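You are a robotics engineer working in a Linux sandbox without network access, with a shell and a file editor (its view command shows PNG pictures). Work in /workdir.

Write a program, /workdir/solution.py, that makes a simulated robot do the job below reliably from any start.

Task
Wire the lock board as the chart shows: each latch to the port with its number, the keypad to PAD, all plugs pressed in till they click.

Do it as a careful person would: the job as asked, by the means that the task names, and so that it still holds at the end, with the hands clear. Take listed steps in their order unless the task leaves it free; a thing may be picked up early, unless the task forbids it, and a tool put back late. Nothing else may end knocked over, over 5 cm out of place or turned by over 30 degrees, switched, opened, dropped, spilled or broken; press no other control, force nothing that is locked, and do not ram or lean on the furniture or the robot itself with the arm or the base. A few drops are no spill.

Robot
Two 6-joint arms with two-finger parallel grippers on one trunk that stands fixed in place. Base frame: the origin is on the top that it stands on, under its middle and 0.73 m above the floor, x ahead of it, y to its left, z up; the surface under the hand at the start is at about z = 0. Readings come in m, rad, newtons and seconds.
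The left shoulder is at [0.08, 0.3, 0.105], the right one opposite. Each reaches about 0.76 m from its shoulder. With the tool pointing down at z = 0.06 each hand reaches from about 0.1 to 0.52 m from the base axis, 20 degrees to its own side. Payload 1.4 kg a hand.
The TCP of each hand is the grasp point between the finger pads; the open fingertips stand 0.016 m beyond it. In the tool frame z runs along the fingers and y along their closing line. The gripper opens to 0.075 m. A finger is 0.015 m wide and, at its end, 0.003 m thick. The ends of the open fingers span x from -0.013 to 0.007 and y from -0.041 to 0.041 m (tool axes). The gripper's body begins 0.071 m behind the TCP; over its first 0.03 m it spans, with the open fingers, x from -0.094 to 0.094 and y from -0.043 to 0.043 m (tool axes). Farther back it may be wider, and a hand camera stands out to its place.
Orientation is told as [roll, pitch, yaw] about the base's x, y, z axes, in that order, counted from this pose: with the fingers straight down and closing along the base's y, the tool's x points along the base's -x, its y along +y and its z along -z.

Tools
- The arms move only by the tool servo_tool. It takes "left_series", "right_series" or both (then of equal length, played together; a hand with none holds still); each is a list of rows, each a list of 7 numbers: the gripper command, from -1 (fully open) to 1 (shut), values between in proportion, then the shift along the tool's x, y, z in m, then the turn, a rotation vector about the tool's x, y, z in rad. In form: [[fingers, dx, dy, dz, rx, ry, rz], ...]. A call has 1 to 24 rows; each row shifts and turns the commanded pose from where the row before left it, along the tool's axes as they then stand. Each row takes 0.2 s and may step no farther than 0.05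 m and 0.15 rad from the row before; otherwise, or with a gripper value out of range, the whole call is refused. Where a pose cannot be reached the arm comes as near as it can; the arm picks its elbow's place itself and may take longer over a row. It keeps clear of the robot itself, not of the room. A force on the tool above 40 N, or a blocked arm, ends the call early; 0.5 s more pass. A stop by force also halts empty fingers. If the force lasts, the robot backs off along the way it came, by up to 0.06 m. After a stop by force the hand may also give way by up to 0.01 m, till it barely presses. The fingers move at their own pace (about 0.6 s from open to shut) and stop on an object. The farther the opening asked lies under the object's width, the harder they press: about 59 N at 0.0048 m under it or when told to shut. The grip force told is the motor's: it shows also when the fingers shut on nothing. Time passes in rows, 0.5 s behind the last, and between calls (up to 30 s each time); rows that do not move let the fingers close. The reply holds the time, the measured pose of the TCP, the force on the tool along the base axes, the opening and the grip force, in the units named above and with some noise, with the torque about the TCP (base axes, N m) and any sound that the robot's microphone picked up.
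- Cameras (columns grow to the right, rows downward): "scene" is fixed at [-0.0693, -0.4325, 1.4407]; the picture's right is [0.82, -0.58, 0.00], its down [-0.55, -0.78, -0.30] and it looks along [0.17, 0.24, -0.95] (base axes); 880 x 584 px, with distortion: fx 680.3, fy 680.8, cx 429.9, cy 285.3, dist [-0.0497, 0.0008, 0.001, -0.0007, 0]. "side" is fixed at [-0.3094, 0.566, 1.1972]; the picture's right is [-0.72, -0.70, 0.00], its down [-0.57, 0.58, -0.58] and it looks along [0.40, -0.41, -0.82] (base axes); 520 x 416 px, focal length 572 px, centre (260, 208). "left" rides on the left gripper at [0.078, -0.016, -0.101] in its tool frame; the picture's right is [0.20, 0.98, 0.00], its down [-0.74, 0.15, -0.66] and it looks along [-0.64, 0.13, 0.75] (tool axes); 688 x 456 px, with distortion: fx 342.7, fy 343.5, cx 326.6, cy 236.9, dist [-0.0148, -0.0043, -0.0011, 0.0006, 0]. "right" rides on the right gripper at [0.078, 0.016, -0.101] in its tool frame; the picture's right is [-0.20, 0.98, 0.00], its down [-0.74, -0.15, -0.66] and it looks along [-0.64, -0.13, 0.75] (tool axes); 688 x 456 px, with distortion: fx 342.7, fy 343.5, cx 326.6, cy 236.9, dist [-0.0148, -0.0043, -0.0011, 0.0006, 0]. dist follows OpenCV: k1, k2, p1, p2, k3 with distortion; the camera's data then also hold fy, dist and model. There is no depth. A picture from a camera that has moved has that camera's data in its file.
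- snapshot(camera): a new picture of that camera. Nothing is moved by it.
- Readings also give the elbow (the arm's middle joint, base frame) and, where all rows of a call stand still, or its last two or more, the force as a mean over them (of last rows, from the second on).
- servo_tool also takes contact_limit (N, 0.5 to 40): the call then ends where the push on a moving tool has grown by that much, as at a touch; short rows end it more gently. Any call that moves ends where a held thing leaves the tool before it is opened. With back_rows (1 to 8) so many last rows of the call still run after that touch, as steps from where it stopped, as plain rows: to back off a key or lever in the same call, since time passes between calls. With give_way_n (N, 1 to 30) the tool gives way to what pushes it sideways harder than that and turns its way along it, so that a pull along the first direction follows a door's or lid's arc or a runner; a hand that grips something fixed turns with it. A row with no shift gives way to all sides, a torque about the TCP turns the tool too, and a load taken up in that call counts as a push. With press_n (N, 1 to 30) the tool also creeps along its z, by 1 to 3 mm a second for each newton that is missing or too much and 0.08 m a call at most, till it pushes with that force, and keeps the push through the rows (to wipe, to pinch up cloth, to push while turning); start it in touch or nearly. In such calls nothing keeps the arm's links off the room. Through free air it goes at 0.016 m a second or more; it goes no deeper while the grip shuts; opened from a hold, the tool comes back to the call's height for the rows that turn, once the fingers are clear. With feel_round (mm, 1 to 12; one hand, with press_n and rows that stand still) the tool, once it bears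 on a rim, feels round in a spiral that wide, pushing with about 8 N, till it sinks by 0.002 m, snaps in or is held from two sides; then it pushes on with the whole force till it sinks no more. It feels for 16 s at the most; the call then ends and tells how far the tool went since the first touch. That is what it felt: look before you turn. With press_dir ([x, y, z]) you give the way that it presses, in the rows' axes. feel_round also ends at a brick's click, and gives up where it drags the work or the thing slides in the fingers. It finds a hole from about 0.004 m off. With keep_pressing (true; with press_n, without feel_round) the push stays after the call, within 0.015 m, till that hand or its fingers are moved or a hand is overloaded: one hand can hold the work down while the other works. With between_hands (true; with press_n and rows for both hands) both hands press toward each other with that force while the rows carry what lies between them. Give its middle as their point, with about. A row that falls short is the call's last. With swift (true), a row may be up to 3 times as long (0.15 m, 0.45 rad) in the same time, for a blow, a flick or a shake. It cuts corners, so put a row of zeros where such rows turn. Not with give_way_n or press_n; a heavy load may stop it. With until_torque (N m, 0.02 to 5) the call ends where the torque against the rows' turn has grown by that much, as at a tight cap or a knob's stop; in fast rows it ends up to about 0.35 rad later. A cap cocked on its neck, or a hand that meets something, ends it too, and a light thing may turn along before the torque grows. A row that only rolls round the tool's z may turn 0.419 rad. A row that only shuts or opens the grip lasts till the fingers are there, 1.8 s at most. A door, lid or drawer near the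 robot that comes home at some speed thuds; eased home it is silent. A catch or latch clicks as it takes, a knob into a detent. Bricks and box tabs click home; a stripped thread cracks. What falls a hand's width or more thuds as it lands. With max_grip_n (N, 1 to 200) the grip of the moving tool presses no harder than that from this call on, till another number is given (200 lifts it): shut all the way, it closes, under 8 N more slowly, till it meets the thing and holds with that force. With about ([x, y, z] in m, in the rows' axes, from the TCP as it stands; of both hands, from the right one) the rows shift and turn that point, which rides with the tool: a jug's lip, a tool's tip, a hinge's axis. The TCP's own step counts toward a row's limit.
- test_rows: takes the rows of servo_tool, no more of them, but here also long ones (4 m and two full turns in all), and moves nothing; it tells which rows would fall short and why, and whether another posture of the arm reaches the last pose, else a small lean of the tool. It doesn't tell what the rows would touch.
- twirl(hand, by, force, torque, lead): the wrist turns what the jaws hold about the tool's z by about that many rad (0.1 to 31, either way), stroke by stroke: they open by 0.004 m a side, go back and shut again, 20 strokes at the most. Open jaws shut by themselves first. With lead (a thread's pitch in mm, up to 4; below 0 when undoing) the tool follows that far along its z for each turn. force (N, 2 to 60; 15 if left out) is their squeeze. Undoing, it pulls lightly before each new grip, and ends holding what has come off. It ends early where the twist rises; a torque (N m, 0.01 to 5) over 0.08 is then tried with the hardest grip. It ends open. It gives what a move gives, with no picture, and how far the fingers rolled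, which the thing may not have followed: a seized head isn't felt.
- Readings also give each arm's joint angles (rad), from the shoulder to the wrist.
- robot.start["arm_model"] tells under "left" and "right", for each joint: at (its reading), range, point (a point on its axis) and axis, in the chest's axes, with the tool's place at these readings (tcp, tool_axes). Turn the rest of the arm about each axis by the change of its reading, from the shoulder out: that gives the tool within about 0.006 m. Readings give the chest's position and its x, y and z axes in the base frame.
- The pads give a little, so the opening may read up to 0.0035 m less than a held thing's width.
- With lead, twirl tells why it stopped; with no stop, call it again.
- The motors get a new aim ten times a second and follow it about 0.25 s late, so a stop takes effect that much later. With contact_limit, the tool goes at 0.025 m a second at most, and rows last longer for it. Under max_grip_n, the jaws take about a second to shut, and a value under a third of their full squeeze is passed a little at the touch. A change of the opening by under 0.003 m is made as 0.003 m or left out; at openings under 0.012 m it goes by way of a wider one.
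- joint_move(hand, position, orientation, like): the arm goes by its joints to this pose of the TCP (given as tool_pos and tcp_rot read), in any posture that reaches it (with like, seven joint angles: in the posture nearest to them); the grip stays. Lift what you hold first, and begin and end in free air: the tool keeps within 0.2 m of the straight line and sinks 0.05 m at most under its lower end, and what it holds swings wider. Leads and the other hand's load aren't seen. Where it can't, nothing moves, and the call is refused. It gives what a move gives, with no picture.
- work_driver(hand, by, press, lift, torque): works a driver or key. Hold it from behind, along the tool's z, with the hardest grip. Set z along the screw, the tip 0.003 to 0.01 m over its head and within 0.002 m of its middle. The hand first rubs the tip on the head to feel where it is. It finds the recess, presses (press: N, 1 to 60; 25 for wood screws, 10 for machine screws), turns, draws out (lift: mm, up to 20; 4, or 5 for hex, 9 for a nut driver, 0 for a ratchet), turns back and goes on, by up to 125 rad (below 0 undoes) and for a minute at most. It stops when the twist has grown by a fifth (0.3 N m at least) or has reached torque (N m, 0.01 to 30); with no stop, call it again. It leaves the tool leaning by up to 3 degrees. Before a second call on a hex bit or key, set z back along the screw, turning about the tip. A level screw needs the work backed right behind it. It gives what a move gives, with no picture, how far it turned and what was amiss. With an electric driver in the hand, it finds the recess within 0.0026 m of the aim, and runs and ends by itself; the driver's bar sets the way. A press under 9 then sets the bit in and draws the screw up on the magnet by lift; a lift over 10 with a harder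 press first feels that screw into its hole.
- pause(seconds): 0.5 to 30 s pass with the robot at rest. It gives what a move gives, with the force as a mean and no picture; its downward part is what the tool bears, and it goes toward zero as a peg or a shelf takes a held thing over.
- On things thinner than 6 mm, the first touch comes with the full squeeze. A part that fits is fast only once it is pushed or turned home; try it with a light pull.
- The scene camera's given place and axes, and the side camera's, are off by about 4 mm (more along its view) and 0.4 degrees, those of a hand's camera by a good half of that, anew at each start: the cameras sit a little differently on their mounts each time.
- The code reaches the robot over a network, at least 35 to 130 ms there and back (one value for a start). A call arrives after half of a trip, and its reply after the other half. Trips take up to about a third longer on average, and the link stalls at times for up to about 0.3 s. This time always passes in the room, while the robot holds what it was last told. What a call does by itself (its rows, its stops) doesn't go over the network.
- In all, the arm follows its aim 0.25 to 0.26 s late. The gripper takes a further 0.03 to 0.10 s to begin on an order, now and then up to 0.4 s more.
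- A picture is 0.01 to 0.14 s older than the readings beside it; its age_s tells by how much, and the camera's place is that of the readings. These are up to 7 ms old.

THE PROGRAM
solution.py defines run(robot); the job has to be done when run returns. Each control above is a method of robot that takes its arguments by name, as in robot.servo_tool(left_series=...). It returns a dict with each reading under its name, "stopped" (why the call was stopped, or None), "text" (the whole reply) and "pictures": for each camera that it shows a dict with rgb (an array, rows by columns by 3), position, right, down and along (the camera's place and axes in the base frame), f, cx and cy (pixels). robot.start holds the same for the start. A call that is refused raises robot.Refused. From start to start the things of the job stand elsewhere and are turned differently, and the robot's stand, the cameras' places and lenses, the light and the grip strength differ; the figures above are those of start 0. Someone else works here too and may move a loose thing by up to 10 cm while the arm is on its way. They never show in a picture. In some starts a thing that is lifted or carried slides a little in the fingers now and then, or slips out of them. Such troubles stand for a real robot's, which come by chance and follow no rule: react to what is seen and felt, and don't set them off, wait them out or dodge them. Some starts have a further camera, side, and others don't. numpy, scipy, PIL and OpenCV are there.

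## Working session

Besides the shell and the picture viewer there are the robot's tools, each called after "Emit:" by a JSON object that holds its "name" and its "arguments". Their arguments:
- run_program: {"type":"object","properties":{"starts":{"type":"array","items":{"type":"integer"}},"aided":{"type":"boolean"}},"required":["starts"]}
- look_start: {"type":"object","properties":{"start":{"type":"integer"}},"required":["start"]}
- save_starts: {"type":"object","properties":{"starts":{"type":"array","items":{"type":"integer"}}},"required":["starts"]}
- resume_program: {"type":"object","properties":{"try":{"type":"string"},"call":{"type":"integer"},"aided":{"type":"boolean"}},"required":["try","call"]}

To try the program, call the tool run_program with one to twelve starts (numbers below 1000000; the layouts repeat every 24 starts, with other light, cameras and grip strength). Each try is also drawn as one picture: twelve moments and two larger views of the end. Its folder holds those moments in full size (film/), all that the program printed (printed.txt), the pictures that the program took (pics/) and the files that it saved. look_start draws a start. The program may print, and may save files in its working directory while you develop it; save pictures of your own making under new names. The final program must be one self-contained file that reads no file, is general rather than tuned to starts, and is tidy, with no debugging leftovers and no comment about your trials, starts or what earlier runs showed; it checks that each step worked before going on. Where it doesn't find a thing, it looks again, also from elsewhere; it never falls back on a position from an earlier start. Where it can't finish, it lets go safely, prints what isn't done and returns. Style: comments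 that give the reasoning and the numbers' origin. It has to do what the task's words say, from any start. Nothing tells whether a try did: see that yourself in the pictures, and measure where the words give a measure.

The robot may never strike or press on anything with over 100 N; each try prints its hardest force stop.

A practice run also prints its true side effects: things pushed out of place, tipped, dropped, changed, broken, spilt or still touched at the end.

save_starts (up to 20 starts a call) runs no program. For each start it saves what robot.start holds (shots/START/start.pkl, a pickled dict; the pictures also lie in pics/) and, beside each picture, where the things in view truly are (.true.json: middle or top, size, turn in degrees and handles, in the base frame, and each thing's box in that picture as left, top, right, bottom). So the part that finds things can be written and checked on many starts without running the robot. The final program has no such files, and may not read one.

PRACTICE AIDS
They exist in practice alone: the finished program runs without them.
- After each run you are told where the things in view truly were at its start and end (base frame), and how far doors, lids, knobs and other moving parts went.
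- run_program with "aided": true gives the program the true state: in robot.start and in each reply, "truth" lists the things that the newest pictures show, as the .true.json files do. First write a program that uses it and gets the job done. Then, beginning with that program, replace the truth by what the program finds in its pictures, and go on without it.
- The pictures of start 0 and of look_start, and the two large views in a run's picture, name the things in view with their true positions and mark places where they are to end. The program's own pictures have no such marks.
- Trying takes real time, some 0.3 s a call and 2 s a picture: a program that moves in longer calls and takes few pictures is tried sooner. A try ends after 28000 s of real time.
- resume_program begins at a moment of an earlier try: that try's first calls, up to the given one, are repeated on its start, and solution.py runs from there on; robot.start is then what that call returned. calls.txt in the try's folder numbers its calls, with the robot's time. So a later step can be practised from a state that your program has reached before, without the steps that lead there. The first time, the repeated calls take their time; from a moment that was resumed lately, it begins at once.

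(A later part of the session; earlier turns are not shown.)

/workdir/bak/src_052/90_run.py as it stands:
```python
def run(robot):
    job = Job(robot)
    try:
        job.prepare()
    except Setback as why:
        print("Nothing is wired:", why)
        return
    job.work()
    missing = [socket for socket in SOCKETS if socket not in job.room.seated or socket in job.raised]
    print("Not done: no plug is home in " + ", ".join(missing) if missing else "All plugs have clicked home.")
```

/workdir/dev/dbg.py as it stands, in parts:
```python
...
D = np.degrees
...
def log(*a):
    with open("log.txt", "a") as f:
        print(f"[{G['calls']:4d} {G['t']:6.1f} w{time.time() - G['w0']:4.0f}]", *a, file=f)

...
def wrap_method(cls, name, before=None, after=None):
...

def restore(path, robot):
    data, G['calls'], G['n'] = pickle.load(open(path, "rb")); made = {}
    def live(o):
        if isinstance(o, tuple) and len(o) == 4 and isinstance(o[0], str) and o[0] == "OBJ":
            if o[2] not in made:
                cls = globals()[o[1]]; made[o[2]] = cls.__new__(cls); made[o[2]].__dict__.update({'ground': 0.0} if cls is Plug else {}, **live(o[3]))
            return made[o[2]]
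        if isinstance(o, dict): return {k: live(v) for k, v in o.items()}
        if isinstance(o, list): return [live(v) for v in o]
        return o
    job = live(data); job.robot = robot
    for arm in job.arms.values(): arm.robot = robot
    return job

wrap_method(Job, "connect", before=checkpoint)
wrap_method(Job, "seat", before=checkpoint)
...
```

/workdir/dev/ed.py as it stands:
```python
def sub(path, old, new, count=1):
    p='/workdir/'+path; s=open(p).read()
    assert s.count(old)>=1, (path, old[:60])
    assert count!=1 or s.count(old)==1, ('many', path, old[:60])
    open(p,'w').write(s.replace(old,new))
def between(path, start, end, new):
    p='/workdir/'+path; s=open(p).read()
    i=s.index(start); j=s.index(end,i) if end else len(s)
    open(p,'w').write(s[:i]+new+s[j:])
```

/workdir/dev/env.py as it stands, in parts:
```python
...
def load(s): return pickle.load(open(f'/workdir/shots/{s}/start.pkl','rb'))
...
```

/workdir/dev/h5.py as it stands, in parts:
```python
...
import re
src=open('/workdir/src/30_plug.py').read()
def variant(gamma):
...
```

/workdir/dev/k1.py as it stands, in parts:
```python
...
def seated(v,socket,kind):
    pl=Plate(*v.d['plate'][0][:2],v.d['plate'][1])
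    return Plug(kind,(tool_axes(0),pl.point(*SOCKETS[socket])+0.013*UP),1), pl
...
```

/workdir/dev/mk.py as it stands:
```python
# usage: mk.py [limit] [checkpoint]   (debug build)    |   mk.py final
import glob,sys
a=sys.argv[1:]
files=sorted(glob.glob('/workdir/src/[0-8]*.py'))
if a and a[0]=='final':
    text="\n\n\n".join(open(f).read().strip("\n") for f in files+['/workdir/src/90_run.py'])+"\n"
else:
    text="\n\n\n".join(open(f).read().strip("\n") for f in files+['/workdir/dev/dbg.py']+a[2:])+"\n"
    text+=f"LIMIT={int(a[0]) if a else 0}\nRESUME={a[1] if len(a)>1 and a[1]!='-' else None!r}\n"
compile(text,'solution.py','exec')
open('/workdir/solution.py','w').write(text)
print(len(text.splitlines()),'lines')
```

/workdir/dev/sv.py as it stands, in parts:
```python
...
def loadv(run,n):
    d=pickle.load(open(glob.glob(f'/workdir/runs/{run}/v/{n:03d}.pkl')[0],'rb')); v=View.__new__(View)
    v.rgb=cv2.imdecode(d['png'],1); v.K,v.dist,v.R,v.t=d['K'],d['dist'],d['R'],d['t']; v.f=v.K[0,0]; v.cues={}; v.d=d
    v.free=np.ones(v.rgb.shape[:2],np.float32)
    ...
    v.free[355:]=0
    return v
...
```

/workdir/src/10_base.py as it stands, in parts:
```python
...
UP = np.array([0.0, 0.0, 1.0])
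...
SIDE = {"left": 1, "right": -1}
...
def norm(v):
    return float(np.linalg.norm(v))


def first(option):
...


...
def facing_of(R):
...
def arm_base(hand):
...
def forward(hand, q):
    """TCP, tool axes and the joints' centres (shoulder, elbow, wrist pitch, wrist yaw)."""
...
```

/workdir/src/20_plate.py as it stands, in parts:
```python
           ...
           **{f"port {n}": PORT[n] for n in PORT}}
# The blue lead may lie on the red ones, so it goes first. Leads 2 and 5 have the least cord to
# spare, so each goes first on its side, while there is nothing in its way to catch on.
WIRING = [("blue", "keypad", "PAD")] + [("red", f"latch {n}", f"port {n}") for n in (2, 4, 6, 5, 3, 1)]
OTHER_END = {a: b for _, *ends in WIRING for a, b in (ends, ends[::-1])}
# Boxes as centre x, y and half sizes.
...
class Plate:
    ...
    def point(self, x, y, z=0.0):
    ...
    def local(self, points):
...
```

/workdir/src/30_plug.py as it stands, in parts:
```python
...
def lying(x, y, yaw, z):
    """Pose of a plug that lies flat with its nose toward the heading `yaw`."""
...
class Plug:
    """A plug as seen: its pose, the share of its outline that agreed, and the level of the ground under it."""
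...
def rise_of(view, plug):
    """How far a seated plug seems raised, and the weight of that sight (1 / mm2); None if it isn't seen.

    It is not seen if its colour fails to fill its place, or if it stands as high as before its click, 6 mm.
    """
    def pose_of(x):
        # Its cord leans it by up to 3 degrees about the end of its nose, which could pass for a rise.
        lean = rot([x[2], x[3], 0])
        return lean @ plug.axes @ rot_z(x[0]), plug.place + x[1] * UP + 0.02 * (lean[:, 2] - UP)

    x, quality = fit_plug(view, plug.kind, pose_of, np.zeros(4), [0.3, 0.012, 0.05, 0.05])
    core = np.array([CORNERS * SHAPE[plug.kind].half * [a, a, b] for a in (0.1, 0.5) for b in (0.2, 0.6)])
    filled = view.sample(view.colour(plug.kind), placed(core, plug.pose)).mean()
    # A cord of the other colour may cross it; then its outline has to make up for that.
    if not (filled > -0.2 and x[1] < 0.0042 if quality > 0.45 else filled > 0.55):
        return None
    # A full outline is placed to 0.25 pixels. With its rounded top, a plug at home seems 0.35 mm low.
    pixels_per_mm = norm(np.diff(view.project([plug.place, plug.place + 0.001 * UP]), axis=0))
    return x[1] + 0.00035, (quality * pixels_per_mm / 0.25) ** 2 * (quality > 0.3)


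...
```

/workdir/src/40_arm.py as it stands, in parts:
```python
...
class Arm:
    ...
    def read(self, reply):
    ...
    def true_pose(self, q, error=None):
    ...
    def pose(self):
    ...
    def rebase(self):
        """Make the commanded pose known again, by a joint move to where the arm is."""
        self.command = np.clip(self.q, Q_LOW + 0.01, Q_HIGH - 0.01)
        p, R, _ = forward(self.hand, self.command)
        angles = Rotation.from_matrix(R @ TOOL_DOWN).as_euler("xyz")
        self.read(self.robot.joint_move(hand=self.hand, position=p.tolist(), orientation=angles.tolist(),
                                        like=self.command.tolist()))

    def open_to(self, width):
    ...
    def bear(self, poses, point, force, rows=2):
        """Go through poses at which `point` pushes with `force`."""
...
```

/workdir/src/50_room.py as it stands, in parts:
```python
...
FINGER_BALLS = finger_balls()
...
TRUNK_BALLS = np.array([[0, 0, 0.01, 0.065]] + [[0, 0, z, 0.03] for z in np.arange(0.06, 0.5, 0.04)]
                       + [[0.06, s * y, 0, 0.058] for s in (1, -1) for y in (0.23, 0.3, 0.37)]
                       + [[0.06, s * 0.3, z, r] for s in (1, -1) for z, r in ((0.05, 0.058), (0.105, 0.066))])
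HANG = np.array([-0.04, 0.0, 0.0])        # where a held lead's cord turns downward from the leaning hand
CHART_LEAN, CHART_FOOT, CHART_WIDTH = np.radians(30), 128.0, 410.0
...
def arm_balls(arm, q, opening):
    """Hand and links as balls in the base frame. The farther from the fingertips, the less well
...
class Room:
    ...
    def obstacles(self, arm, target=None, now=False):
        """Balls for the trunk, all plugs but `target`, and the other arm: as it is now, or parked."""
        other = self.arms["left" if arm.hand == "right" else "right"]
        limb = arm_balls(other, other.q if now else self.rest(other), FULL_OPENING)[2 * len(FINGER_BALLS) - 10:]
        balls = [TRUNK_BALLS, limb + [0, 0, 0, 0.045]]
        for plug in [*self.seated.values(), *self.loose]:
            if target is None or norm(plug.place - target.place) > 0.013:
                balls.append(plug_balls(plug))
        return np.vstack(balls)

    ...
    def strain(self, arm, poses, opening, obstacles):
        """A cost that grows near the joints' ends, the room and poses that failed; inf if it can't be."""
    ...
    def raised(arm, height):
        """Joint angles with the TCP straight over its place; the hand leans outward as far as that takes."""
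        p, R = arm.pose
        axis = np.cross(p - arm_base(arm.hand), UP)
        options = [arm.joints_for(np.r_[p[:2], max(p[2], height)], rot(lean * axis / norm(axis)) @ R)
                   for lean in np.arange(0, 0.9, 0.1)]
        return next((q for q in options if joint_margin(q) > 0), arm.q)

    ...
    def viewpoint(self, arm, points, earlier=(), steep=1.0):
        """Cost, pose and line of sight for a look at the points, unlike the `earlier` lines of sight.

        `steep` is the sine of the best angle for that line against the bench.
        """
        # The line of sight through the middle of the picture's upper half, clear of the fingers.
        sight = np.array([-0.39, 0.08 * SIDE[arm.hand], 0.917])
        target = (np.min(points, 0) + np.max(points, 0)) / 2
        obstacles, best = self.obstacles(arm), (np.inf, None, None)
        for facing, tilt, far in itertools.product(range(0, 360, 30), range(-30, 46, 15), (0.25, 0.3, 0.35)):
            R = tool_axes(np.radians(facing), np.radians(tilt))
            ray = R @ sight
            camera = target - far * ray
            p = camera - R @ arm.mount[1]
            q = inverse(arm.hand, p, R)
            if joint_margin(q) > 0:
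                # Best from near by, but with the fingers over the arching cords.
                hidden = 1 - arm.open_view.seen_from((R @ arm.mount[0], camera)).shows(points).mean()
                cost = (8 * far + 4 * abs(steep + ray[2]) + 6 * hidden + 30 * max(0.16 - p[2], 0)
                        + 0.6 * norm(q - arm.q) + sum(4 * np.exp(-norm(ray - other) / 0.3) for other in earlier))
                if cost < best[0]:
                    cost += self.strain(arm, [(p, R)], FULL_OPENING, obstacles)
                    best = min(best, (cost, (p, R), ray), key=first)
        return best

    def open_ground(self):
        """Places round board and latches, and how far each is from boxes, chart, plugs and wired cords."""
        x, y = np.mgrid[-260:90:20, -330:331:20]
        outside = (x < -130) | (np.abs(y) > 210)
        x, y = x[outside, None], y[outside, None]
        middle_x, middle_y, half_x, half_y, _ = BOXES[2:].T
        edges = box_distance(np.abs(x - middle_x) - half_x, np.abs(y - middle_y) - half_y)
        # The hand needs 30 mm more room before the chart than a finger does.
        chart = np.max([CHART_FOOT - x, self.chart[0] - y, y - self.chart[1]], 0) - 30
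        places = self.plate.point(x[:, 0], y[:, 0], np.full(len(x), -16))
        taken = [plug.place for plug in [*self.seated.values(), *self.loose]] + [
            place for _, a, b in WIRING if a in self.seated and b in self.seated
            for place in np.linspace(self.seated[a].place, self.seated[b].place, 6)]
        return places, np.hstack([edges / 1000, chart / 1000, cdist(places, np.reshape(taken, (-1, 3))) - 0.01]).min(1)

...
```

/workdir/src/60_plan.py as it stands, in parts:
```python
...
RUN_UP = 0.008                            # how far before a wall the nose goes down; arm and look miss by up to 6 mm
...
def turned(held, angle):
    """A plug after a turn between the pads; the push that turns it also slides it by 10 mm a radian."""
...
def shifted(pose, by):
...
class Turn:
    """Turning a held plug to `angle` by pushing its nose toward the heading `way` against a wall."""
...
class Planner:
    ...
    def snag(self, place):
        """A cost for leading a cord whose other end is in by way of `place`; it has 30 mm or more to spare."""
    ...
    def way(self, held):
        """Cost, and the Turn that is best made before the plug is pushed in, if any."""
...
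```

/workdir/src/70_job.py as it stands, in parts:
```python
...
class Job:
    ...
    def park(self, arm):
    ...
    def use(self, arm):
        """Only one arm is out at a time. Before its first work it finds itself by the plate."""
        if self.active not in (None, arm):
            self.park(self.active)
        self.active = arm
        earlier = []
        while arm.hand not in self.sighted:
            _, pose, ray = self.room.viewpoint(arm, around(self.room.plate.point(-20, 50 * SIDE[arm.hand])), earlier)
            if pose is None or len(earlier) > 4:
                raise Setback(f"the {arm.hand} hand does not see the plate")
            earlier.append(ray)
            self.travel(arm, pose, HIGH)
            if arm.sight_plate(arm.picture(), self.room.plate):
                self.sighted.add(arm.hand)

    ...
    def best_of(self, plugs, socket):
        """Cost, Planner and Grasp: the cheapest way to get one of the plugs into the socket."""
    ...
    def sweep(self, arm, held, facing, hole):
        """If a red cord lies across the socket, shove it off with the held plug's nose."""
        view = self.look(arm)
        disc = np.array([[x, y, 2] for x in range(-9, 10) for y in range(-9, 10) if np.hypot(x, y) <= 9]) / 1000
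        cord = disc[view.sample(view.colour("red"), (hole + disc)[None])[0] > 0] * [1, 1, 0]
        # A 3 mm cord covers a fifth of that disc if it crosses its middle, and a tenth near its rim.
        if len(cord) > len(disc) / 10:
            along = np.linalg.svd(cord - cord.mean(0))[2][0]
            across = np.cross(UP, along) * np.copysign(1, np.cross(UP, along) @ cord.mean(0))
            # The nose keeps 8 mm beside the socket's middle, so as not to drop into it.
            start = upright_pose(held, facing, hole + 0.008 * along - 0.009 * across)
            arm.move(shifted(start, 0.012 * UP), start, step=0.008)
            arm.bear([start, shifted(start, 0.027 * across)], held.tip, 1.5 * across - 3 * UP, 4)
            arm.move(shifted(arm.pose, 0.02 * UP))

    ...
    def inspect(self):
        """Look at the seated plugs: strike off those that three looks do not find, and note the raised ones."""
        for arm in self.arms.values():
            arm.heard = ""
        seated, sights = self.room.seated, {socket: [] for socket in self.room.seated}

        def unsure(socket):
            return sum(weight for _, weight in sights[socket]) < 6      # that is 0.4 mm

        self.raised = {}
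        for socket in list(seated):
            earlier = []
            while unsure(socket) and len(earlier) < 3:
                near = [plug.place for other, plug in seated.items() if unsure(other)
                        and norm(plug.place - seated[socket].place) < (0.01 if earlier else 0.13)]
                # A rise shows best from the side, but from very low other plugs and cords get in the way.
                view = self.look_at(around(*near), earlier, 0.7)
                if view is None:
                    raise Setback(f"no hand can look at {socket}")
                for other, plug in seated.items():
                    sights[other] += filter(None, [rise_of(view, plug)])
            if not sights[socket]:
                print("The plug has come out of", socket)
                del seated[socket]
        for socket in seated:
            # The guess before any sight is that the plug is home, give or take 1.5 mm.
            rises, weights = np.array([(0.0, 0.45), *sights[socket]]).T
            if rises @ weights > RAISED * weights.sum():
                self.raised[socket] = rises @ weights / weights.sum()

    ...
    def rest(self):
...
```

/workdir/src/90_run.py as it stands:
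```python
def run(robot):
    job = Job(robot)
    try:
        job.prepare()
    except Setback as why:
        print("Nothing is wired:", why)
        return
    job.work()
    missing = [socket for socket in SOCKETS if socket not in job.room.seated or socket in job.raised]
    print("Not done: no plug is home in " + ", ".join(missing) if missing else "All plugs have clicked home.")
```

```bash
cd /workdir/dev; cat > e.py <<'EOF'
from ed import *
sub('src/20_plate.py', '''# The blue lead may lie on the red ones, so it goes first. Leads 2 and 5 have the least cord to
# spare, so each goes first on its side, while there is nothing in its way to catch on.
WIRING = [("blue", "keypad", "PAD")] + [("red", f"latch {n}", f"port {n}") for n in (2, 4, 6, 5, 3, 1)]
''', '''# The blue lead may lie on the red ones, so it goes first. Leads 5 and 2 have the least cord to
# spare, so they go early, with little in their way to catch on. Their cords pass over ports 3 and
# 2, and 5 and 4: each of these is filled before that cord is there, or while it still arches high.
WIRING = [("blue", "keypad", "PAD")] + [("red", f"latch {n}", f"port {n}") for n in (3, 5, 2, 4, 6, 1)]
''')
sub('src/30_plug.py', '''    if not (filled > -0.2 and x[1] < 0.0042 if quality > 0.45 else filled > 0.55):
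        return None
''', '''    if quality < 0.3 or not (filled > -0.2 and x[1] < 0.0042 if quality > 0.45 else filled > 0.55):
        return None
''')
sub('src/30_plug.py', '(quality * pixels_per_mm / 0.25) ** 2 * (quality > 0.3)', '(quality * pixels_per_mm / 0.25) ** 2')
sub('src/30_plug.py', '''    It is not seen if its colour fails to fill its place, or if it stands as high as before its click, 6 mm.
''', '''    It is not seen if its colour or outline is missing, or if it stands as high as before its click, 6 mm.
''')
sub('src/70_job.py', 'strike off those that three looks do not find', 'strike off those that five looks do not find')
sub('src/70_job.py', 'while unsure(socket) and len(earlier) < 3:', 'while unsure(socket) and len(earlier) < (3 if sights[socket] else 5):')
sub('src/70_job.py', '''        if self.active not in (None, arm):
            self.park(self.active)
        self.active = arm
''', '''        if arm is not self.active:
            self.rest()
            self.active = arm
            arm.rebase()                        # a stop of either arm resets the commands of both
''')
sub('src/40_arm.py', '''        self.read(self.robot.joint_move(hand=self.hand, position=p.tolist(), orientation=angles.tolist(),
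                                        like=self.command.tolist()))
''', '''        # Very near the trunk that move is refused; the command is then known to a few millimetres.
        with contextlib.suppress(self.robot.Refused):
            self.read(self.robot.joint_move(hand=self.hand, position=p.tolist(), orientation=angles.tolist(),
                                            like=self.command.tolist()))
''')
EOF
python3 e.py; cat > t4.py <<'EOF'
from env import *
import re
src=open('/workdir/dev/dbg.py').read()
G={}
exec(src[src.index('def restore'):src.index('wrap_method(Job, "connect"')])
job=restore('/workdir/runs/052_start125/cp0003.pkl',None)
import glob
from sv import loadv
v=loadv('052_start125',9); arm=job.arms['left']; arm.error=v.d['error']; arm.q=v.d['q']
room=job.room
loc=lambda p: np.round(room.plate.local(p)+[0,0,18])
pl=[Plug('blue',lying(*room.plate.point(-277,-458)[:2],np.radians(-155),0.007)),Plug('blue',lying(*room.plate.point(-253,-512)[:2],np.radians(-151),0.007))]
print([p.place for p in pl], job.arms['right'].q, room.rest(job.arms['right']))
room.loose=pl
q=np.array([1.166, 0.888, 0.0, 1.225, 0.913, 0.773, 1.529])
print(forward('left',q)[0], arm.true_pose(q)[0])
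ob0=room.obstacles
for r in (0.0,0.09,0.1,0.11,0.12):
    room.obstacles=lambda arm,target=None,now=False: np.vstack([ob0(arm,target,now),[[*arm_base('right' if arm.hand=='left' else 'left'),r]]])
    print(r,'gap at fail',room.gap(arm,q,0.014,room.obstacles(arm,pl[0])))
    c,planner,g=job.best_of(pl,'keypad')
    if planner:
        p,R=g.pose(g.plug); print('   ',round(c,1),planner.arm.hand,loc(p),D(facing_of(R)),R[:,2],D(g.held.angle))
EOF
python3 t4.py; sed -n 40,75p ../runs/052_start125/log.txt | cut -c1-160 | grep -v '^  '; cat sv.py | head -30
```

```text
[array([ 0.1322, -0.1909,  0.007 ]), array([ 0.1562, -0.2449,  0.007 ])] [-0.3779 -0.4569  0.      1.8791  1.0994  1.5759 -0.004 ] [-0.3774 -0.4531  0.      1.8791  1.1047  1.5708  0.    ]
[ 0.1122 -0.2021  0.0387] [ 0.1337 -0.1887  0.0289]
0.0 gap at fail 0.00998190581265344
    12.5 left [-270. -455.   15.] -155.0 [-0.5198 -0.2424 -0.8192] 55.0
0.09 gap at fail 0.00998190581265344
    12.5 left [-270. -455.   15.] -155.0 [-0.5198 -0.2424 -0.8192] 55.0
0.1 gap at fail 0.00998190581265344
    12.5 left [-270. -455.   15.] -155.0 [-0.5198 -0.2424 -0.8192] 55.0
0.11 gap at fail 0.00998190581265344
    14.1 right [-271. -455.   15.] -155.0 [-0.383  -0.1786 -0.9063] 65.0
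0.12 gap at fail 0.004404243865516903
    14.1 right [-271. -455.   15.] -155.0 [-0.383  -0.1786 -0.9063] 65.0
Refused: it found no way there; nothing moved

[  31   49.4 w  53]    !! short d out of reach, approached as far as the arm can: row 1 (row 1: the arm would meet the robot's body; short by 0.039 m and 0.0 ra
[  33   51.3 w  57]    !! short d out of reach, approached as far as the arm can: row 1 (row 1: the arm would meet the robot's body; short by 0.017 m and 0.0 ra
[  33   51.3 w  57] === CONNECT blue keypad PAD
[  34   52.7 w  60]    !! short  out of reach, approached as far as the arm can: row 1 (row 1: the arm would meet the robot's body; short by 0.023 m and 0.14 ra
[  35   53.5 w  61]   RECOVER <run_path>.Setback: the left arm was stopped: out of reach
[  38   57.5 w  65] === CONNECT blue keypad PAD
[  40   62.6 w  69]   v10 left [-276.6 -327.9  175. ] f90 t-30 r-0 marks 0 d[0. 0. 0.] 
[  40   62.6 w  69]     plugs (0.1s) b[-290.8 -469.1   10.8] hd-159 tl89 y0.0 q0.94; b[-282.3 -515.1   12.5] hd-159 tl89 y0.0 q0.89
[  40   62.6 w  78]   best of 2: 16.1 b[-282.3 -515.1   12.5] hd-159 tl89 y0.0 q0.89 left [-276.3 -510.7   20.1] f-159 t34 r-15
[  42   69.5 w  81]   v11 left [-251.1 -487.8   64.5] f-159 t34 r-15 marks 0 d[0. 0. 0.] 
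[  42   69.5 w  82]     plugs (0.1s) b[-279.6 -508.5    8.6] hd-155 tl90 y0.1 q0.90; b[-288.  -461.9   11.1] hd-156 tl89 y0.0 q0.90
[  42   69.5 w  82]     track b[-279.6 -508.5    8.6] hd-155 tl90 y0.1 q0.90 
[  42   69.5 w  83]     grasp 10.6 [-273.3 -505.2   16.4] f-155 t35 r-3 (x1.5 y0.0 z10.5 a55) 0.032
[  44   71.2 w  84]   v12 left [-265.  -500.7   30.9] f-155 t35 r-3 marks 0 d[0. 0. 0.] 
[  44   71.2 w  85]     track b[-283.  -507.9   10. ] hd-155 tl89 y0.1 q0.87 
# show saved views: sv.py RUN n n n [crop]
from env import *
def loadv(run,n):
    d=pickle.load(open(glob.glob(f'/workdir/runs/{run}/v/{n:03d}.pkl')[0],'rb')); v=View.__new__(View)
    v.rgb=cv2.imdecode(d['png'],1); v.K,v.dist,v.R,v.t=d['K'],d['dist'],d['R'],d['t']; v.f=v.K[0,0]; v.cues={}; v.d=d
    v.free=np.ones(v.rgb.shape[:2],np.float32)
    for polygon in finger_outlines(v,d['mount'],d['opening']): cv2.fillConvexPoly(v.free,np.round(polygon).astype(np.int32),0.0)
    v.free[355:]=0
    return v
def crop(v,k=2.5):
    im=cv2.resize(logshow(v.rgb)[120:310,250:420],None,fx=k,fy=k,interpolation=cv2.INTER_CUBIC); return im
if __name__=='__main__':
    run=sys.argv[1]; c='crop' in sys.argv; ims=[]
    for n in [int(a) for a in sys.argv[2:] if a!='crop']:
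        v=loadv(run,n); im=crop(v) if c else v.rgb[:370,:,::-1].copy()
        cv2.putText(im,str(n),(5,20),0,.7,(0,255,255),2); ims.append(im)
    grid(ims,4 if c else 2)
```

```bash
cd /workdir/dev; cat > e.py <<'EOF'
from ed import *
sub('src/50_room.py', '''        other = self.arms["left" if arm.hand == "right" else "right"]
        limb = arm_balls(other, other.q if now else self.rest(other), FULL_OPENING)[2 * len(FINGER_BALLS) - 10:]
        balls = [TRUNK_BALLS, limb + [0, 0, 0, 0.045]]
''', '''        other = self.arms[OTHER_HAND[arm.hand]]
        limb = arm_balls(other, other.q if now else self.rest(other), FULL_OPENING)[2 * len(FINGER_BALLS) - 10:]
        balls = [TRUNK_BALLS, limb + [0, 0, 0, 0.045], [*arm_base(other.hand), SHOULDER]]
''')
sub('src/50_room.py', '''HANG = np.array(''', '''SHOULDER = 0.12                           # how far the housing of an arm's shoulder stands out, by test_rows
HANG = np.array(''')
sub('src/50_room.py', '''        """Joint angles with the TCP straight over its place; the hand leans outward as far as that takes."""
        p, R = arm.pose
''', '''        """Joint angles with the TCP over its place, or beside it if the other arm's shoulder overhangs that.

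        The hand leans outward as far as it takes to get so high.
        """
        p, R = arm.pose
        away = (p - arm_base(OTHER_HAND[arm.hand])) * [1, 1, 0]
        p = p + away * max((SHOULDER + 0.06) / norm(away) - 1, 0)
''')
EOF
python3 e.py; grep -n "^SIDE" ../src/10_base.py; sed -i 's/^\(SIDE = .*\)$/\1\nOTHER_HAND = {"left": "right", "right": "left"}/' ../src/10_base.py; sed -i 's/for r in (0.0,0.09,0.1,0.11,0.12)/for r in (0.0,)/' t4.py; python3 t4.py
cat > t5.py <<'EOF'
from env import *
# loose plugs near either arm's base, over the saved starts
seen={}
for d in sorted(glob.glob('/workdir/shots/*')):
    try: s=int(d.split('/')[-1])
    except: continue
    if s%24 in seen: continue
    pl={}
    for f in glob.glob(d+'/**/*.true.json',recursive=True):
        T=json.load(open(f)); T=T if isinstance(T,list) else T.get('things',T)
        for t in T:
            if t['name'].endswith('plug'): pl[tuple(np.round(t['centre'],3))]=t['name']
    seen[s%24]=[(n,p[:2],h) for p,n in pl.items() for h in SIDE if norm((np.array(p)-arm_base(h))[:2])<0.2]
for k in sorted(seen):
    if seen[k]: print(k,[(n,tuple(map(float,p)),h) for n,p,h in seen[k]])
print(len(seen))
EOF
python3 t5.py
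```

```text
32:SIDE = {"left": 1, "right": -1}
[array([ 0.1322, -0.1909,  0.007 ]), array([ 0.1562, -0.2449,  0.007 ])] [-0.3779 -0.4569  0.      1.8791  1.0994  1.5759 -0.004 ] [-0.3774 -0.4531  0.      1.8791  1.1047  1.5708  0.    ]
[ 0.1122 -0.2021  0.0387] [ 0.1337 -0.1887  0.0289]
0.0 gap at fail 0.004404243865516903
    14.1 right [-271. -455.   15.] -155.0 [-0.383  -0.1786 -0.9063] 65.0
0 [('red plug', (0.132, 0.189), 'left'), ('red plug', (0.179, 0.179), 'left'), ('red plug', (0.209, -0.394), 'right')]
2 [('red plug', (0.144, 0.471), 'left')]
3 [('red plug', (0.128, 0.448), 'left'), ('red plug', (0.175, 0.457), 'left')]
6 [('red plug', (0.126, 0.435), 'left'), ('red plug', (0.173, 0.426), 'left')]
7 [('red plug', (0.15, 0.474), 'left')]
9 [('red plug', (0.094, 0.438), 'left'), ('red plug', (0.142, 0.43), 'left')]
10 [('red plug', (0.215, 0.272), 'left'), ('red plug', (0.217, -0.35), 'right')]
11 [('red plug', (0.195, 0.189), 'left'), ('red plug', (0.202, -0.378), 'right'), ('red plug', (0.155, -0.387), 'right'), ('red plug', (0.243, -0.365), 'right')]
12 [('red plug', (0.067, 0.48), 'left'), ('red plug', (0.112, 0.461), 'left')]
13 [('red plug', (0.102, 0.452), 'left'), ('red plug', (0.144, 0.428), 'left')]
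14 [('red plug', (0.104, 0.439), 'left'), ('red plug', (0.151, 0.431), 'left')]
16 [('red plug', (0.17, 0.291), 'left'), ('red plug', (0.217, 0.297), 'left'), ('red plug', (0.229, -0.298), 'right'), ('red plug', (0.183, -0.283), 'right')]
18 [('red plug', (0.157, 0.328), 'left'), ('red plug', (0.205, 0.324), 'left'), ('red plug', (0.238, -0.247), 'right'), ('red plug', (0.192, -0.26), 'right')]
19 [('red plug', (0.095, 0.486), 'left'), ('red plug', (0.142, 0.477), 'left')]
20 [('red plug', (0.149, 0.23), 'left'), ('red plug', (0.253, -0.331), 'right'), ('red plug', (0.206, -0.331), 'right')]
21 [('red plug', (0.126, 0.478), 'left'), ('red plug', (0.171, 0.461), 'left')]
23 [('red plug', (0.117, 0.459), 'left')]
24
```

```bash
cd /workdir; grep "rise port 5\|RAISED" runs/052_start126/log.txt | cut -c1-150; for r in 120 121 122 124 126 127 128 129 130; do echo == $r; awk '/INSERT port 5/{f=1} f&&/bear \[ *-?0\. +-?0\. +-(18|26)/{print} /CONNECT/{f=0}' runs/052_start$r/log.txt | cut -c1-170 | head -3; done
```

```text
[1010 1640.7 w3046]     rise port 5: 0.15 w2.6 []
[1012 1642.9 w3049]     rise port 5: -1.33 w1.5 []
[1014 1645.1 w3051]     rise port 5: 0.52 w3.3 []
[1014 1645.1 w3051]   RAISED {}
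== 120
[ 448  748.5 w1322]       bear [ -0.  -0. -18.] aim [  0. -28.   9.] got [ -0.7 -25.8   7.5] F [-4.3  4.2 21. ] rot [-0.   0.4  0. ]
[ 688 1110.0 w2005]       bear [ -0.  -0. -18.] aim [  0. -28.   9.] got [ -1.2 -29.    8.8] F [-5.3 -2.9 18.7] rot [ 0.1  0.7 -0.3]
[ 720 1145.5 w2105]       bear [ -0.  -0. -18.] aim [  0. -28.   9.] got [ -0.6 -28.3   9.3] F [-4.  -1.2 20.1] rot [-0.1  0.2  0.3]
== 121
[ 433  779.5 w1397]       bear [ -0.  -0. -18.] aim [  0. -28.   9.] got [ -0.5 -26.2   9.6] F [ 1.6 -0.5 20.6] rot [0.3 0.1 0.1]
[ 434  781.3 w1401]       bear [ -0.  -0. -26.] aim [  0. -28.   9.] got [ -2.9 -26.2   7.3] F [ 0.4  1.4 25.1] rot [0.3 0.6 0.1]
[ 476  837.0 w1539]       bear [ -0.  -0. -18.] aim [  0. -28.   9.] got [ -0.7 -26.6   9.6] F [ 0.7  0.4 20.7] rot [0.2 0.3 0.4]
== 122
[ 505  837.4 w1462]       bear [ -0.  -0. -18.] aim [  0. -28.   9.] got [ -3.5 -26.5   3.7] F [-4.   0.7 19.6] rot [0.8 0.5 0.1]
== 124
[ 444  782.9 w1369]       bear [ -0.  -0. -18.] aim [  0. -28.   9.] got [ -1.9 -27.3   4.2] F [-2.8 -1.  23.7] rot [ 0.6 -0.3 -0.1]
== 126
[ 517  900.1 w1541]       bear [ -0.  -0. -18.] aim [  0. -28.   9.] got [  1.4 -27.7  14.1] F [ 1.   1.9 22. ] rot [-0.5 -0.2  0.2]
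[ 518  901.9 w1547]       bear [ -0.  -0. -26.] aim [  0. -28.   9.] got [ -1.4 -27.6   9.5] F [ 2.1  3.9 27.8] rot [-0.7  0.7  0.2]
[ 557  952.5 w1700]       bear [ -0.  -0. -18.] aim [  0. -28.   9.] got [ -0.4 -26.6   9.1] F [ 0.2  1.3 19.7] rot [-0.3  0.4  0. ]
== 127
[ 597 1083.0 w1909]       bear [ -0.  -0. -18.] aim [  0. -28.   9.] got [ -0.5 -28.6  11.9] F [-1.   0.9 19.9] rot [ 0.3 -0.3 -0. ]
[ 598 1084.8 w1913]       bear [ -0.  -0. -26.] aim [  0. -28.   9.] got [ -3.2 -25.9   6.2] F [-0.7  0.  24.3] rot [0.6 0.7 0. ]
[ 609 1098.2 w1948]       bear [ -0.  -0. -18.] aim [  0. -28.   9.] got [ -0.5 -27.5  11.9] F [-1.8  0.3 18.8] rot [-0.  -0.4 -0.1]
== 128
[ 646 1097.2 w1930]       bear [ -0.  -0. -18.] aim [  0. -28.   9.] got [ -1.2 -27.4   7.1] F [ 1.8 -1.2 20.3] rot [0.3 0.4 0.1]
== 129
[ 485  875.5 w1489]       bear [ -0.  -0. -18.] aim [  0. -28.   9.] got [ -0.9 -27.    7.6] F [ 0.7  1.6 20.3] rot [0.1 0.5 0.1]
== 130
[ 505  906.1 w1522]       bear [ -0.  -0. -18.] aim [  0. -28.   9.] got [ -0.6 -27.8   6.9] F [-3.4 -1.5 17.4] rot [ 0.5  0.2 -0. ]
```

```bash
cd /workdir; for r in 052_start123 050_start117; do echo == $r; grep -n -B9 -A1 "pop" runs/$r/log.txt | cut -c1-190 | head -40; done; grep -c pop runs/05[02]_start*/log.txt
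```

```text
== 052_start123
535-[ 460  773.6 w1353]       settled off [ 0.8 -0.2  0.4]
536-[ 461  775.0 w1357]       bear [0.  4.3 0. ] aim [-25.  -61.2  15.3] got [-28.8 -60.2  11.1] F [-2.8 -2.2 -4.8] rot [-1.   1.3 -0.1]
537-[ 463  776.0 w1361]   v127 left [-37.1 -78.1  43.4] f-90 t19 r4 marks 14 d[ 0.2  0.2 -0.4] 
538-[ 463  776.0 w1362]     held (x0.3 y-0.2 z10.6 a-62) q0.76 guess (x0.4 y-0.2 z12.3 a-53) span 15.0 tip [-38.5 -66.7  17.5] mid [-37.5 -81.8  33.5] 
539-[ 465  778.6 w1368]       settled off [ 0.4 -0.8  0.5]
540-[ 466  780.0 w1372]       bear [0. 4. 0.] aim [-25.  -61.9  14. ] got [-28.6 -63.2   8.1] F [ 4.7 -1.4 -5.5] rot [-0.8  1.6  0.3]
541-[ 468  781.0 w1375]   v128 left [-37.5 -78.7  40.8] f-90 t16 r4 marks 15 d[-0.1  0.4 -0.8] 
542-[ 468  781.0 w1375]     held (x1.3 y-0.2 z13.7 a-46) q0.73 guess (x2.0 y-0.2 z12.2 a-47) span 15.0 tip [-39.6 -72.4   9.2] mid [-38.2 -83.6  28. ] 
543-[ 470  783.7 w1382]       settled off [-0.5 -0.7 -0.9]
544:[ 471  785.1 w1385]    !! servo_tool heard pop stopped None
545-[ 471  785.1 w1385]       bear [0.  4.4 0. ] aim [-25.  -63.   12.3] got [-28.2 -61.3   9.8] F [ 0.5 -1.6 -2.9] rot [-0.5  1.   0.7]
--
1075-[ 817 1313.3 w2345]   RAISED {'port 3': np.float64(2.7)}
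1076-[ 817 1313.3 w2345] === CONNECT press port 3
1077-[ 817 1313.3 w2345]   best of 1: 5.4 r[-42.  28.  31.] hd0 tl0 y0.0 q1.00 left [-45.2  29.8  39.9] f150 t-15 r0
1078-[ 819 1316.3 w2348]   v230 left [-59.8  39.7  91.5] f150 t-15 r0 marks 7 d[0.2 0.3 0.4] 
1079-[ 819 1316.3 w2348]     track r[-42.  28.  31.] hd0 tl0 y0.0 q1.00 
1080-[ 819 1316.3 w2348]     grasp 1.3 [-45.2  29.8  39.9] f150 t-15 r0 (x-1.3 y0.0 z9.5 a15) 0.032
1081-[ 821 1318.3 w2351]   v231 left [-48.7  34.3  57.5] f150 t-15 r-0 marks 6 d[0.7 0.2 0.1] 
1082-[ 821 1318.3 w2351]     track r[-42.  28.  31.] hd0 tl0 y0.0 q1.00 
1083-[ 822 1319.8 w2353]       settled off [0.7 0.1 2.3]
1084:[ 828 1331.2 w2378]    !! servo_tool heard pop stopped None
1085-[ 828 1331.2 w2378]       bear [ 0.  0. 10.] aim [-42.  28.  21.] got [-32.   29.2  40.5] F [3.8 0.2 1.4] rot [-0.7 -3.2  0.2]
== 050_start117
442-[ 371  698.2 w1249]       bear [0. 4. 0.] aim [-25.  -63.3  14.4] got [-23.9 -66.3  11.6] F [-3.  -5.6 -2.7] rot [-0.2 -0.3 -0.8]
443-[ 373  699.2 w1252]   v99 left [-32.3 -85.1  43.4] f-91 t23 r2 marks 15 d[ 0.2  1.4 -0.4] 
444-[ 373  699.2 w1252]     held (x-1.4 y0.2 z10.6 a-67 n) q0.87 guess (x-1.7 y0.1 z12.3 a-62 n) span 14.0 tip [-33.1 -72.7  17.3] mid [-32.8 -88.   33.1] 
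445-[ 374  701.0 w1255]       settled off [1.3 0.4 0.4]
446-[ 375  702.4 w1258]       bear [0.  4.9 0. ] aim [-25.  -61.1  15.1] got [-27.8 -63.8   7.7] F [ 4.6 -3.4 -6.8] rot [-1.3  1.   0.1]
447-[ 377  703.4 w1261]   v100 left [-35.3 -83.5  36.9] f-90 t18 r3 marks 12 d[ 0.3  0.  -0.3] 
448-[ 377  703.4 w1261]     held (x0.1 y0.2 z10.4 a-56 n) q0.90 guess (x0.4 y0.2 z12.9 a-51 n) span 14.0 tip [-37.  -73.4   9.7] mid [-36.1 -86.8  27. ] 
449-[ 378  705.3 w1265]       settled off [ 0.5 -1.6  1.3]
450-[ 379  706.7 w1267]       bear [0.  5.7 0. ] aim [-25.  -62.7  13.6] got [-32.  -66.5   3.5] F [ 2.5 -3.1 -8.3] rot [-2.   1.9 -0.1]
451:[ 380  707.7 w1269]    !! servo_tool heard pop stopped None
452-[ 381  707.7 w1271]   v101 left [-27.2 -82.3  58. ] f-90 t14 r-0 marks 11 d[-0.2  1.   0.2] 
runs/050_start105/log.txt:0
runs/050_start110/log.txt:0
runs/050_start113/log.txt:7
runs/050_start117/log.txt:1
runs/050_start2003/log.txt:1
runs/050_start2028/log.txt:1
runs/050_start2029/log.txt:1
runs/050_start2039/log.txt:4
runs/050_start2040/log.txt:1
runs/050_start2045/log.txt:4
runs/050_start2047/log.txt:2
runs/050_start2098/log.txt:0
runs/052_start120/log.txt:2
runs/052_start121/log.txt:3
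runs/052_start122/log.txt:0
runs/052_start123/log.txt:2
runs/052_start124/log.txt:1
runs/052_start125/log.txt:0
runs/052_start126/log.txt:4
runs/052_start127/log.txt:7
runs/052_start128/log.txt:2
runs/052_start129/log.txt:0
runs/052_start130/log.txt:1
runs/052_start131/log.txt:3
```

```bash
cd /workdir; cat > dev/t6.py <<'EOF'
import glob,re
for f in sorted(glob.glob('/workdir/runs/05[02]_start*/log.txt')):
    L=open(f).read().splitlines(); con=step=''
    for i,l in enumerate(L):
        if 'CONNECT' in l: con=l[l.index('CONNECT')+8:]; step='-'
        for k in ('TURN','INSERT','LAYING','LAYOUT','best of','END','RECOVER'):
            if k in l: step=l[l.index(k):][:90]
        if 'heard' in l and 'pop' in l:
            nxt=L[i+1]
            if re.search(r'bear \[ *-?0\. +-?0\. +1[05]\.',nxt): continue
            print(f.split('/')[-2][9:],l[1:5],'|',con,'|',step,'|',L[i-1][22:75].strip())
EOF
python3 dev/t6.py
```

```text
113 1468 | press port 5 | RECOVER <run_path>.Setback: the left arm was stopped: stopped in row 1 (left hand): the fo | RECOVER <run_path>.Setback: the left arm was stopped:
117  380 | red port 6 latch 6 | TURN (x-2.7 y0.2 z9.8 a-75 n) -> 5 at [-25. -70.  18.] way [0. 1. 0.] tilts [ 23.1 -10. ] | bear [0.  5.7 0. ] aim [-25.  -62.7  13.6] got [-
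2045  338 | red port 6 latch 6 | TURN (x-2.7 y-0.1 z9.7 a-75 n) -> 5 at [-25. -70.  18.] way [0. 1. 0.] tilts [ 23.3 -10. ] | settled off [-4.2  1.  -3.2]
123  471 | red port 6 latch 6 | TURN (x-4.0 y-0.3 z11.2 a-76) -> 5 at [-25. -70.  18.] way [0. 1. 0.] tilts [ 23.7 -10. ] | settled off [-0.5 -0.7 -0.9]
127  727 | red latch 1 port 1 | TURN (x4.3 y0.2 z9.0 a94) -> 25 at [-35.5 202.   18. ] way [ 0. -1.  0.] tilts [-41.8 -20. | held (x-2.0 y0.1 z15.7 a37) q0.92 guess (x-1.4 y0.2
130  272 | red latch 6 port 6 | best of 3: 8.0 r[-167.  -304.6    8.4] hd89 tl90 y0.0 q0.95 right [-167.2 -309.6   15.8] f | best of 3: 8.0 r[-167.  -304.6    8.4] hd89 tl90 y0.0
```

```bash
cd /workdir; cat > dev/t7.py <<'EOF'
import glob,re,collections
C=collections.defaultdict(list)
for f in sorted(glob.glob('/workdir/runs/05[02]_start*/log.txt')):
    L=open(f).read().splitlines(); con=''
    for i,l in enumerate(L):
        if 'CONNECT' in l: con=' '.join(l[l.index('CONNECT')+8:].split()[1:3])
        m=re.search(r'TURN .* a(-?\d+).*at \[ *(\S+) +(\S+)',l)
        if m:
            res='.'
            for k in L[i+1:]:
                if 'pop' in k: res='P';break
                if 'RECOVER' in k: res='R';break
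                if 'TURN' in k: res='T';break
                if 'INSERT' in k: break
            C[(con,float(m[2]),float(m[3]),'-' if int(m[1])<0 else '+')].append(res)
for k in sorted(C):
    if k[0].startswith('port'): print(k,''.join(C[k]))
print(collections.Counter(r for k in C if not k[0].startswith('port') for r in C[k]))
EOF
python3 dev/t7.py
```

```text
('port 1', 25.0, 70.0, '+') R
('port 1', 25.0, 70.0, '-') T.
('port 1', 44.5, 202.0, '+') ..R.R.R........
('port 1', 44.5, 202.0, '-') .
('port 1', 76.0, 132.0, '+') .
('port 1', 88.0, 180.0, '+') ........T
('port 2', -80.5, -202.0, '+') .
('port 2', -35.5, -202.0, '+') ......
('port 2', -32.0, -132.0, '+') ...
('port 2', -25.0, -70.0, '+') .......
('port 2', -4.0, -132.0, '+') ...
('port 2', -0.5, -202.0, '+') R.
('port 2', 25.0, -70.0, '+') .
('port 2', 25.0, -70.0, '-') .
('port 2', 25.0, 70.0, '+') R
('port 3', -80.0, 70.0, '+') T
('port 3', -80.0, 70.0, '-') ....
('port 3', -35.5, 202.0, '+') ....T...
('port 3', -25.0, 70.0, '+') ..R
('port 3', -25.0, 70.0, '-') RTTR..TTR
('port 3', -0.5, 202.0, '+') ...
('port 3', 44.5, 202.0, '+') .
('port 3', 48.0, 132.0, '+') ......
('port 3', 48.0, 132.0, '-') .
('port 4', -84.0, -132.0, '+') ....
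('port 4', -80.5, -202.0, '+') ......
('port 4', -35.5, -202.0, '+') .......
('port 4', -0.5, -202.0, '+') ..
('port 4', -0.5, -202.0, '-') .
('port 4', 25.0, -70.0, '-') ..
('port 5', -115.5, 202.0, '+') ..R.....R
('port 5', -80.5, 202.0, '+') ..
('port 5', -80.0, 70.0, '+') ....
('port 5', -80.0, 70.0, '-') .
('port 5', -35.5, 202.0, '+') ..
('port 5', -32.0, 132.0, '+') ...
('port 5', -32.0, 132.0, '-') ..
('port 5', -25.0, 70.0, '+') .
('port 5', -25.0, 70.0, '-') ...
('port 5', -4.0, 132.0, '+') .
('port 6', -104.0, -40.0, '-') .
('port 6', -84.0, -132.0, '+') .
('port 6', -80.5, -202.0, '+') ......R...
('port 6', -80.0, -70.0, '+') ......
('port 6', -25.0, -70.0, '-') PP.P.
Counter({'.': 178, 'R': 7, 'T': 3, 'P': 1})
```

```bash
cd /workdir/dev; cat > e.py <<'EOF'
from ed import *
sub('src/50_room.py', '''        taken = [plug.place for plug in [*self.seated.values(), *self.loose]] + [
            place for _, a, b in WIRING if a in self.seated and b in self.seated
            for place in np.linspace(self.seated[a].place, self.seated[b].place, 6)]
''', '''        taken = [plug.place for plug in [*self.seated.values(), *self.loose]]
        taken += [place for kind in SHAPE for line in self.cords(kind) for place in line]
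''')
sub('src/50_room.py', '''    def open_ground(self):
''', '''    def cords(self, kind):
        """For each wired lead of that kind, places on the line between its plugs."""
        return [np.linspace(self.seated[a].place, self.seated[b].place, 6)
                for colour, a, b in WIRING if colour == kind and a in self.seated and b in self.seated]

    def cords_over(self, place):
        """How many red cords to expect over a place; their slack lets them stray by about 60 mm."""
        return sum(np.exp(-(cdist(line, [place]).min() / 0.06) ** 2) for line in self.cords("red"))

    def open_ground(self):
''')
sub('src/60_plan.py', '''            if cost < best[0]:
                turn = Turn(held, angle, spot, plate.yaw + np.radians(way + skew))
                start, end = turn.pose(held, held, RUN_UP), turned(held, angle)
                poses = [start, turn.pose(end, end), shifted(start, 0.035 * UP)]
                cost += self.snag(spot) + self.room.strain(self.arm, poses, 0.015, self.obstacles)
''', '''            if cost < best[0]:
                # A hand that works under a wired cord draws it tight, which may pull a plug out.
                cost += self.snag(spot) + 2.5 * self.room.cords_over(spot)
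            if cost < best[0]:
                turn = Turn(held, angle, spot, plate.yaw + np.radians(way + skew))
                start, end = turn.pose(held, held, RUN_UP), turned(held, angle)
                poses = [start, turn.pose(end, end), shifted(start, 0.035 * UP)]
                cost += self.room.strain(self.arm, poses, 0.015, self.obstacles)
''')
sub('src/70_job.py', 'arm.bear([start, shifted(start, 0.027 * across)], held.tip, 1.5 * across - 3 * UP, 4)', 'arm.bear([start, shifted(start, 0.029 * across)], held.tip, 4 * across - 2.5 * UP, 4)')
EOF
python3 e.py; cat > t8.py <<'EOF'
from env import *
import re
src=open('/workdir/dev/dbg.py').read()
G={}
exec(src[src.index('def restore'):src.index('wrap_method(Job, "connect"')])
# re-plan the logged free ends (second ends) with and without the cord cost
co=Room.cords_over
for f in sorted(glob.glob('/workdir/runs/05[02]_start*/log.txt')):
    run=f.split('/')[-2]; L=open(f).read().splitlines()
    for i,l in enumerate(L):
        m=re.match(r'\[ *(\d+).*CONNECT red (port [6143]) ',l)
        if not m: continue
        e=next((k for k in L[i+1:i+40] if ' END r' in k),None)
        t=next((k for k in L[i+1:i+80] if 'TURN' in k),'')
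        if not e or not re.search(r'at \[ *-?25\. +-?70',t): continue
        job=restore(f'/workdir/runs/{run}/cp{int(m[1]):04d}.pkl',None)
        x,y,z=map(float,re.search(r'END r\[(.*?)\]',e)[1].split()); hd=float(re.search(r'hd(-?\d+)',e)[1])
        pl=Plug('red',lying(*job.room.plate.point(x,y)[:2],np.radians(hd),0.007 if z<15 else 0.025))
        out=[]
        for fn in (lambda s,p:0,co):
            Room.cords_over=fn; t0=time.time()
            c,planner,g=job.best_of([pl],m[2])
            if planner:
                _,turn=planner.way(g.held)
                out.append(f"{c:.1f} {planner.arm.hand} a{D(g.held.angle):.0f} {np.round(job.room.plate.local(turn.spot)[:2]) if turn else None} {time.time()-t0:.0f}s")
        print(run,m[2],(x,y,hd),' => '.join(out))
EOF
python3 t8.py
```

```text
050_start113 port 4 (-18.2, -256.2, -42.0) 12.7 left a-75 [ 25. -70.] 1s => 13.7 left a-65 [ -84. -132.] 1s
050_start113 port 3 (40.1, 248.1, 15.0) 12.8 left a-75 [-80.  70.] 1s => 13.2 left a-75 [ 44. 202.] 1s
050_start117 port 6 (-125.1, -253.8, -65.0) 12.7 left a-75 [-25. -70.] 1s => 13.3 left a-75 [-80. -70.] 1s
050_start2028 port 3 (5.9, 311.9, 41.0) 14.2 left a-65 [-25.  70.] 1s => 14.6 left a-65 [ 44. 202.] 1s
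050_start2039 port 1 (31.8, 308.3, 48.0) 12.4 left a-65 [25. 70.] 1s => 13.2 left a-65 [ 80. 202.] 1s
050_start2039 port 3 (42.0, 303.3, -37.0) 8.7 left a55 [-25.  70.] 1s => 9.2 left a55 [ -1. 202.] 1s
050_start2039 port 3 (45.6, 316.4, -7.0) 16.0 left a75 [ -1. 202.] 1s => 16.5 left a75 [ -1. 202.] 1s
050_start2045 port 6 (-192.0, -258.7, -82.0) 12.9 left a-75 [-25. -70.] 1s => 13.2 left a-75 [-104.  -40.] 1s
050_start2047 port 3 (10.3, 277.4, 27.0) 12.1 left a-65 [-25.  70.] 1s => 12.8 left a-65 [ 48. 132.] 1s
052_start121 port 3 (-45.8, 341.5, 62.0) 13.5 left a-75 [-80.  70.] 1s => 14.2 left a-75 [ 44. 202.] 1s
052_start122 port 6 (-147.9, -326.3, -75.0) 13.4 left a-75 [-25. -70.] 1s => 14.0 left a-75 [-80. -70.] 1s
052_start122 port 1 (-6.2, 310.2, 110.0) 9.2 left a55 [25. 70.] 1s => 9.4 left a55 [ 88. 180.] 1s
052_start123 port 6 (-99.7, -331.5, -50.0) 13.7 left a-75 [-25. -70.] 1s => 14.3 left a-55 [-104.  -40.] 1s
052_start123 port 1 (48.9, 315.1, -34.0) 7.6 left a45 [ 88. 180.] 1s => 7.7 left a45 [ 88. 180.] 1s
052_start124 port 3 (39.8, 298.2, 27.0) 12.3 left a-65 [-25.  70.] 1s => 12.9 left a-65 [ 48. 132.] 1s
052_start127 port 6 (-133.7, -242.7, -54.0) 11.9 left a-65 [-25. -70.] 1s => 12.2 left a-65 [-104.  -40.] 1s
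052_start129 port 4 (-91.9, -281.0, -75.0) 12.7 left a-65 [ 25. -70.] 1s => 12.9 left a-65 [ -84. -132.] 1s
```

```bash
cd /workdir; python3 dev/lint.py; python3 dev/mk.py 3
```

```text
2495 lines
```

Emit:
{"name": "run_program", "arguments": {"starts": [125]}}

```text
start 125: the program ran to its end; ended at 306 s after 196 calls; force stops 0; side effects: none; picture: runs/055_start125/film.png
truly, at the start (base frame, m): red lead middle [0.144, 0.603, 0.003]; red plug middle [0.151, 0.506, 0.007], turned 18.0 degrees; red plug middle [0.196, 0.521, 0.007], turned 18.0 degrees; red lead middle [0.222, -0.15, 0.004]; red plug middle [0.261, -0.062, 0.007], turned 170.0 degrees; red plug middle [0.213, -0.052, 0.007], turned 170.0 degrees; red lead middle [0.281, 0.668, 0.003]; red plug middle [0.317, 0.578, 0.007], turned 36.0 degrees; red plug middle [0.356, 0.606, 0.007], turned 36.0 degrees; red lead middle [0.315, -0.156, 0.003]; red plug middle [0.353, -0.067, 0.007], turned 171.0 degrees; red plug middle [0.306, -0.059, 0.007], turned 171.0 degrees; red lead middle [0.562, 0.63, 0.003]; red plug middle [0.499, 0.557, 0.007], turned -27.0 degrees; red plug middle [0.541, 0.535, 0.007], turned -27.0 degrees; red lead middle [0.478, -0.16, 0.003]
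truly, at the end (base frame, m): red lead middle [0.39, 0.493, 0.041]; red plug middle [0.277, 0.525, 0.007], turned -91.0 degrees; red plug middle [0.39, 0.405, 0.031], turned 0.0 degrees; red lead middle [0.224, -0.15, 0.003]; red plug middle [0.262, -0.061, 0.007], turned 172.0 degrees; red plug middle [0.213, -0.052, 0.007], turned 170.0 degrees; red lead middle [0.281, 0.668, 0.003]; red plug middle [0.317, 0.578, 0.007], turned 36.0 degrees; red plug middle [0.356, 0.606, 0.007], turned 36.0 degrees; red lead middle [0.315, -0.156, 0.003]; red plug middle [0.306, -0.059, 0.007], turned 171.0 degrees; red lead middle [0.562, 0.63, 0.003]; red plug middle [0.499, 0.557, 0.007], turned -27.0 degrees; red plug middle [0.541, 0.535, 0.007], turned -27.0 degrees; red lead middle [0.478, -0.16, 0.003]; red plug middle [0.488, -0.064, 0.007], turned -171.0 degrees
seated 3 t 305.6 wall 443
```

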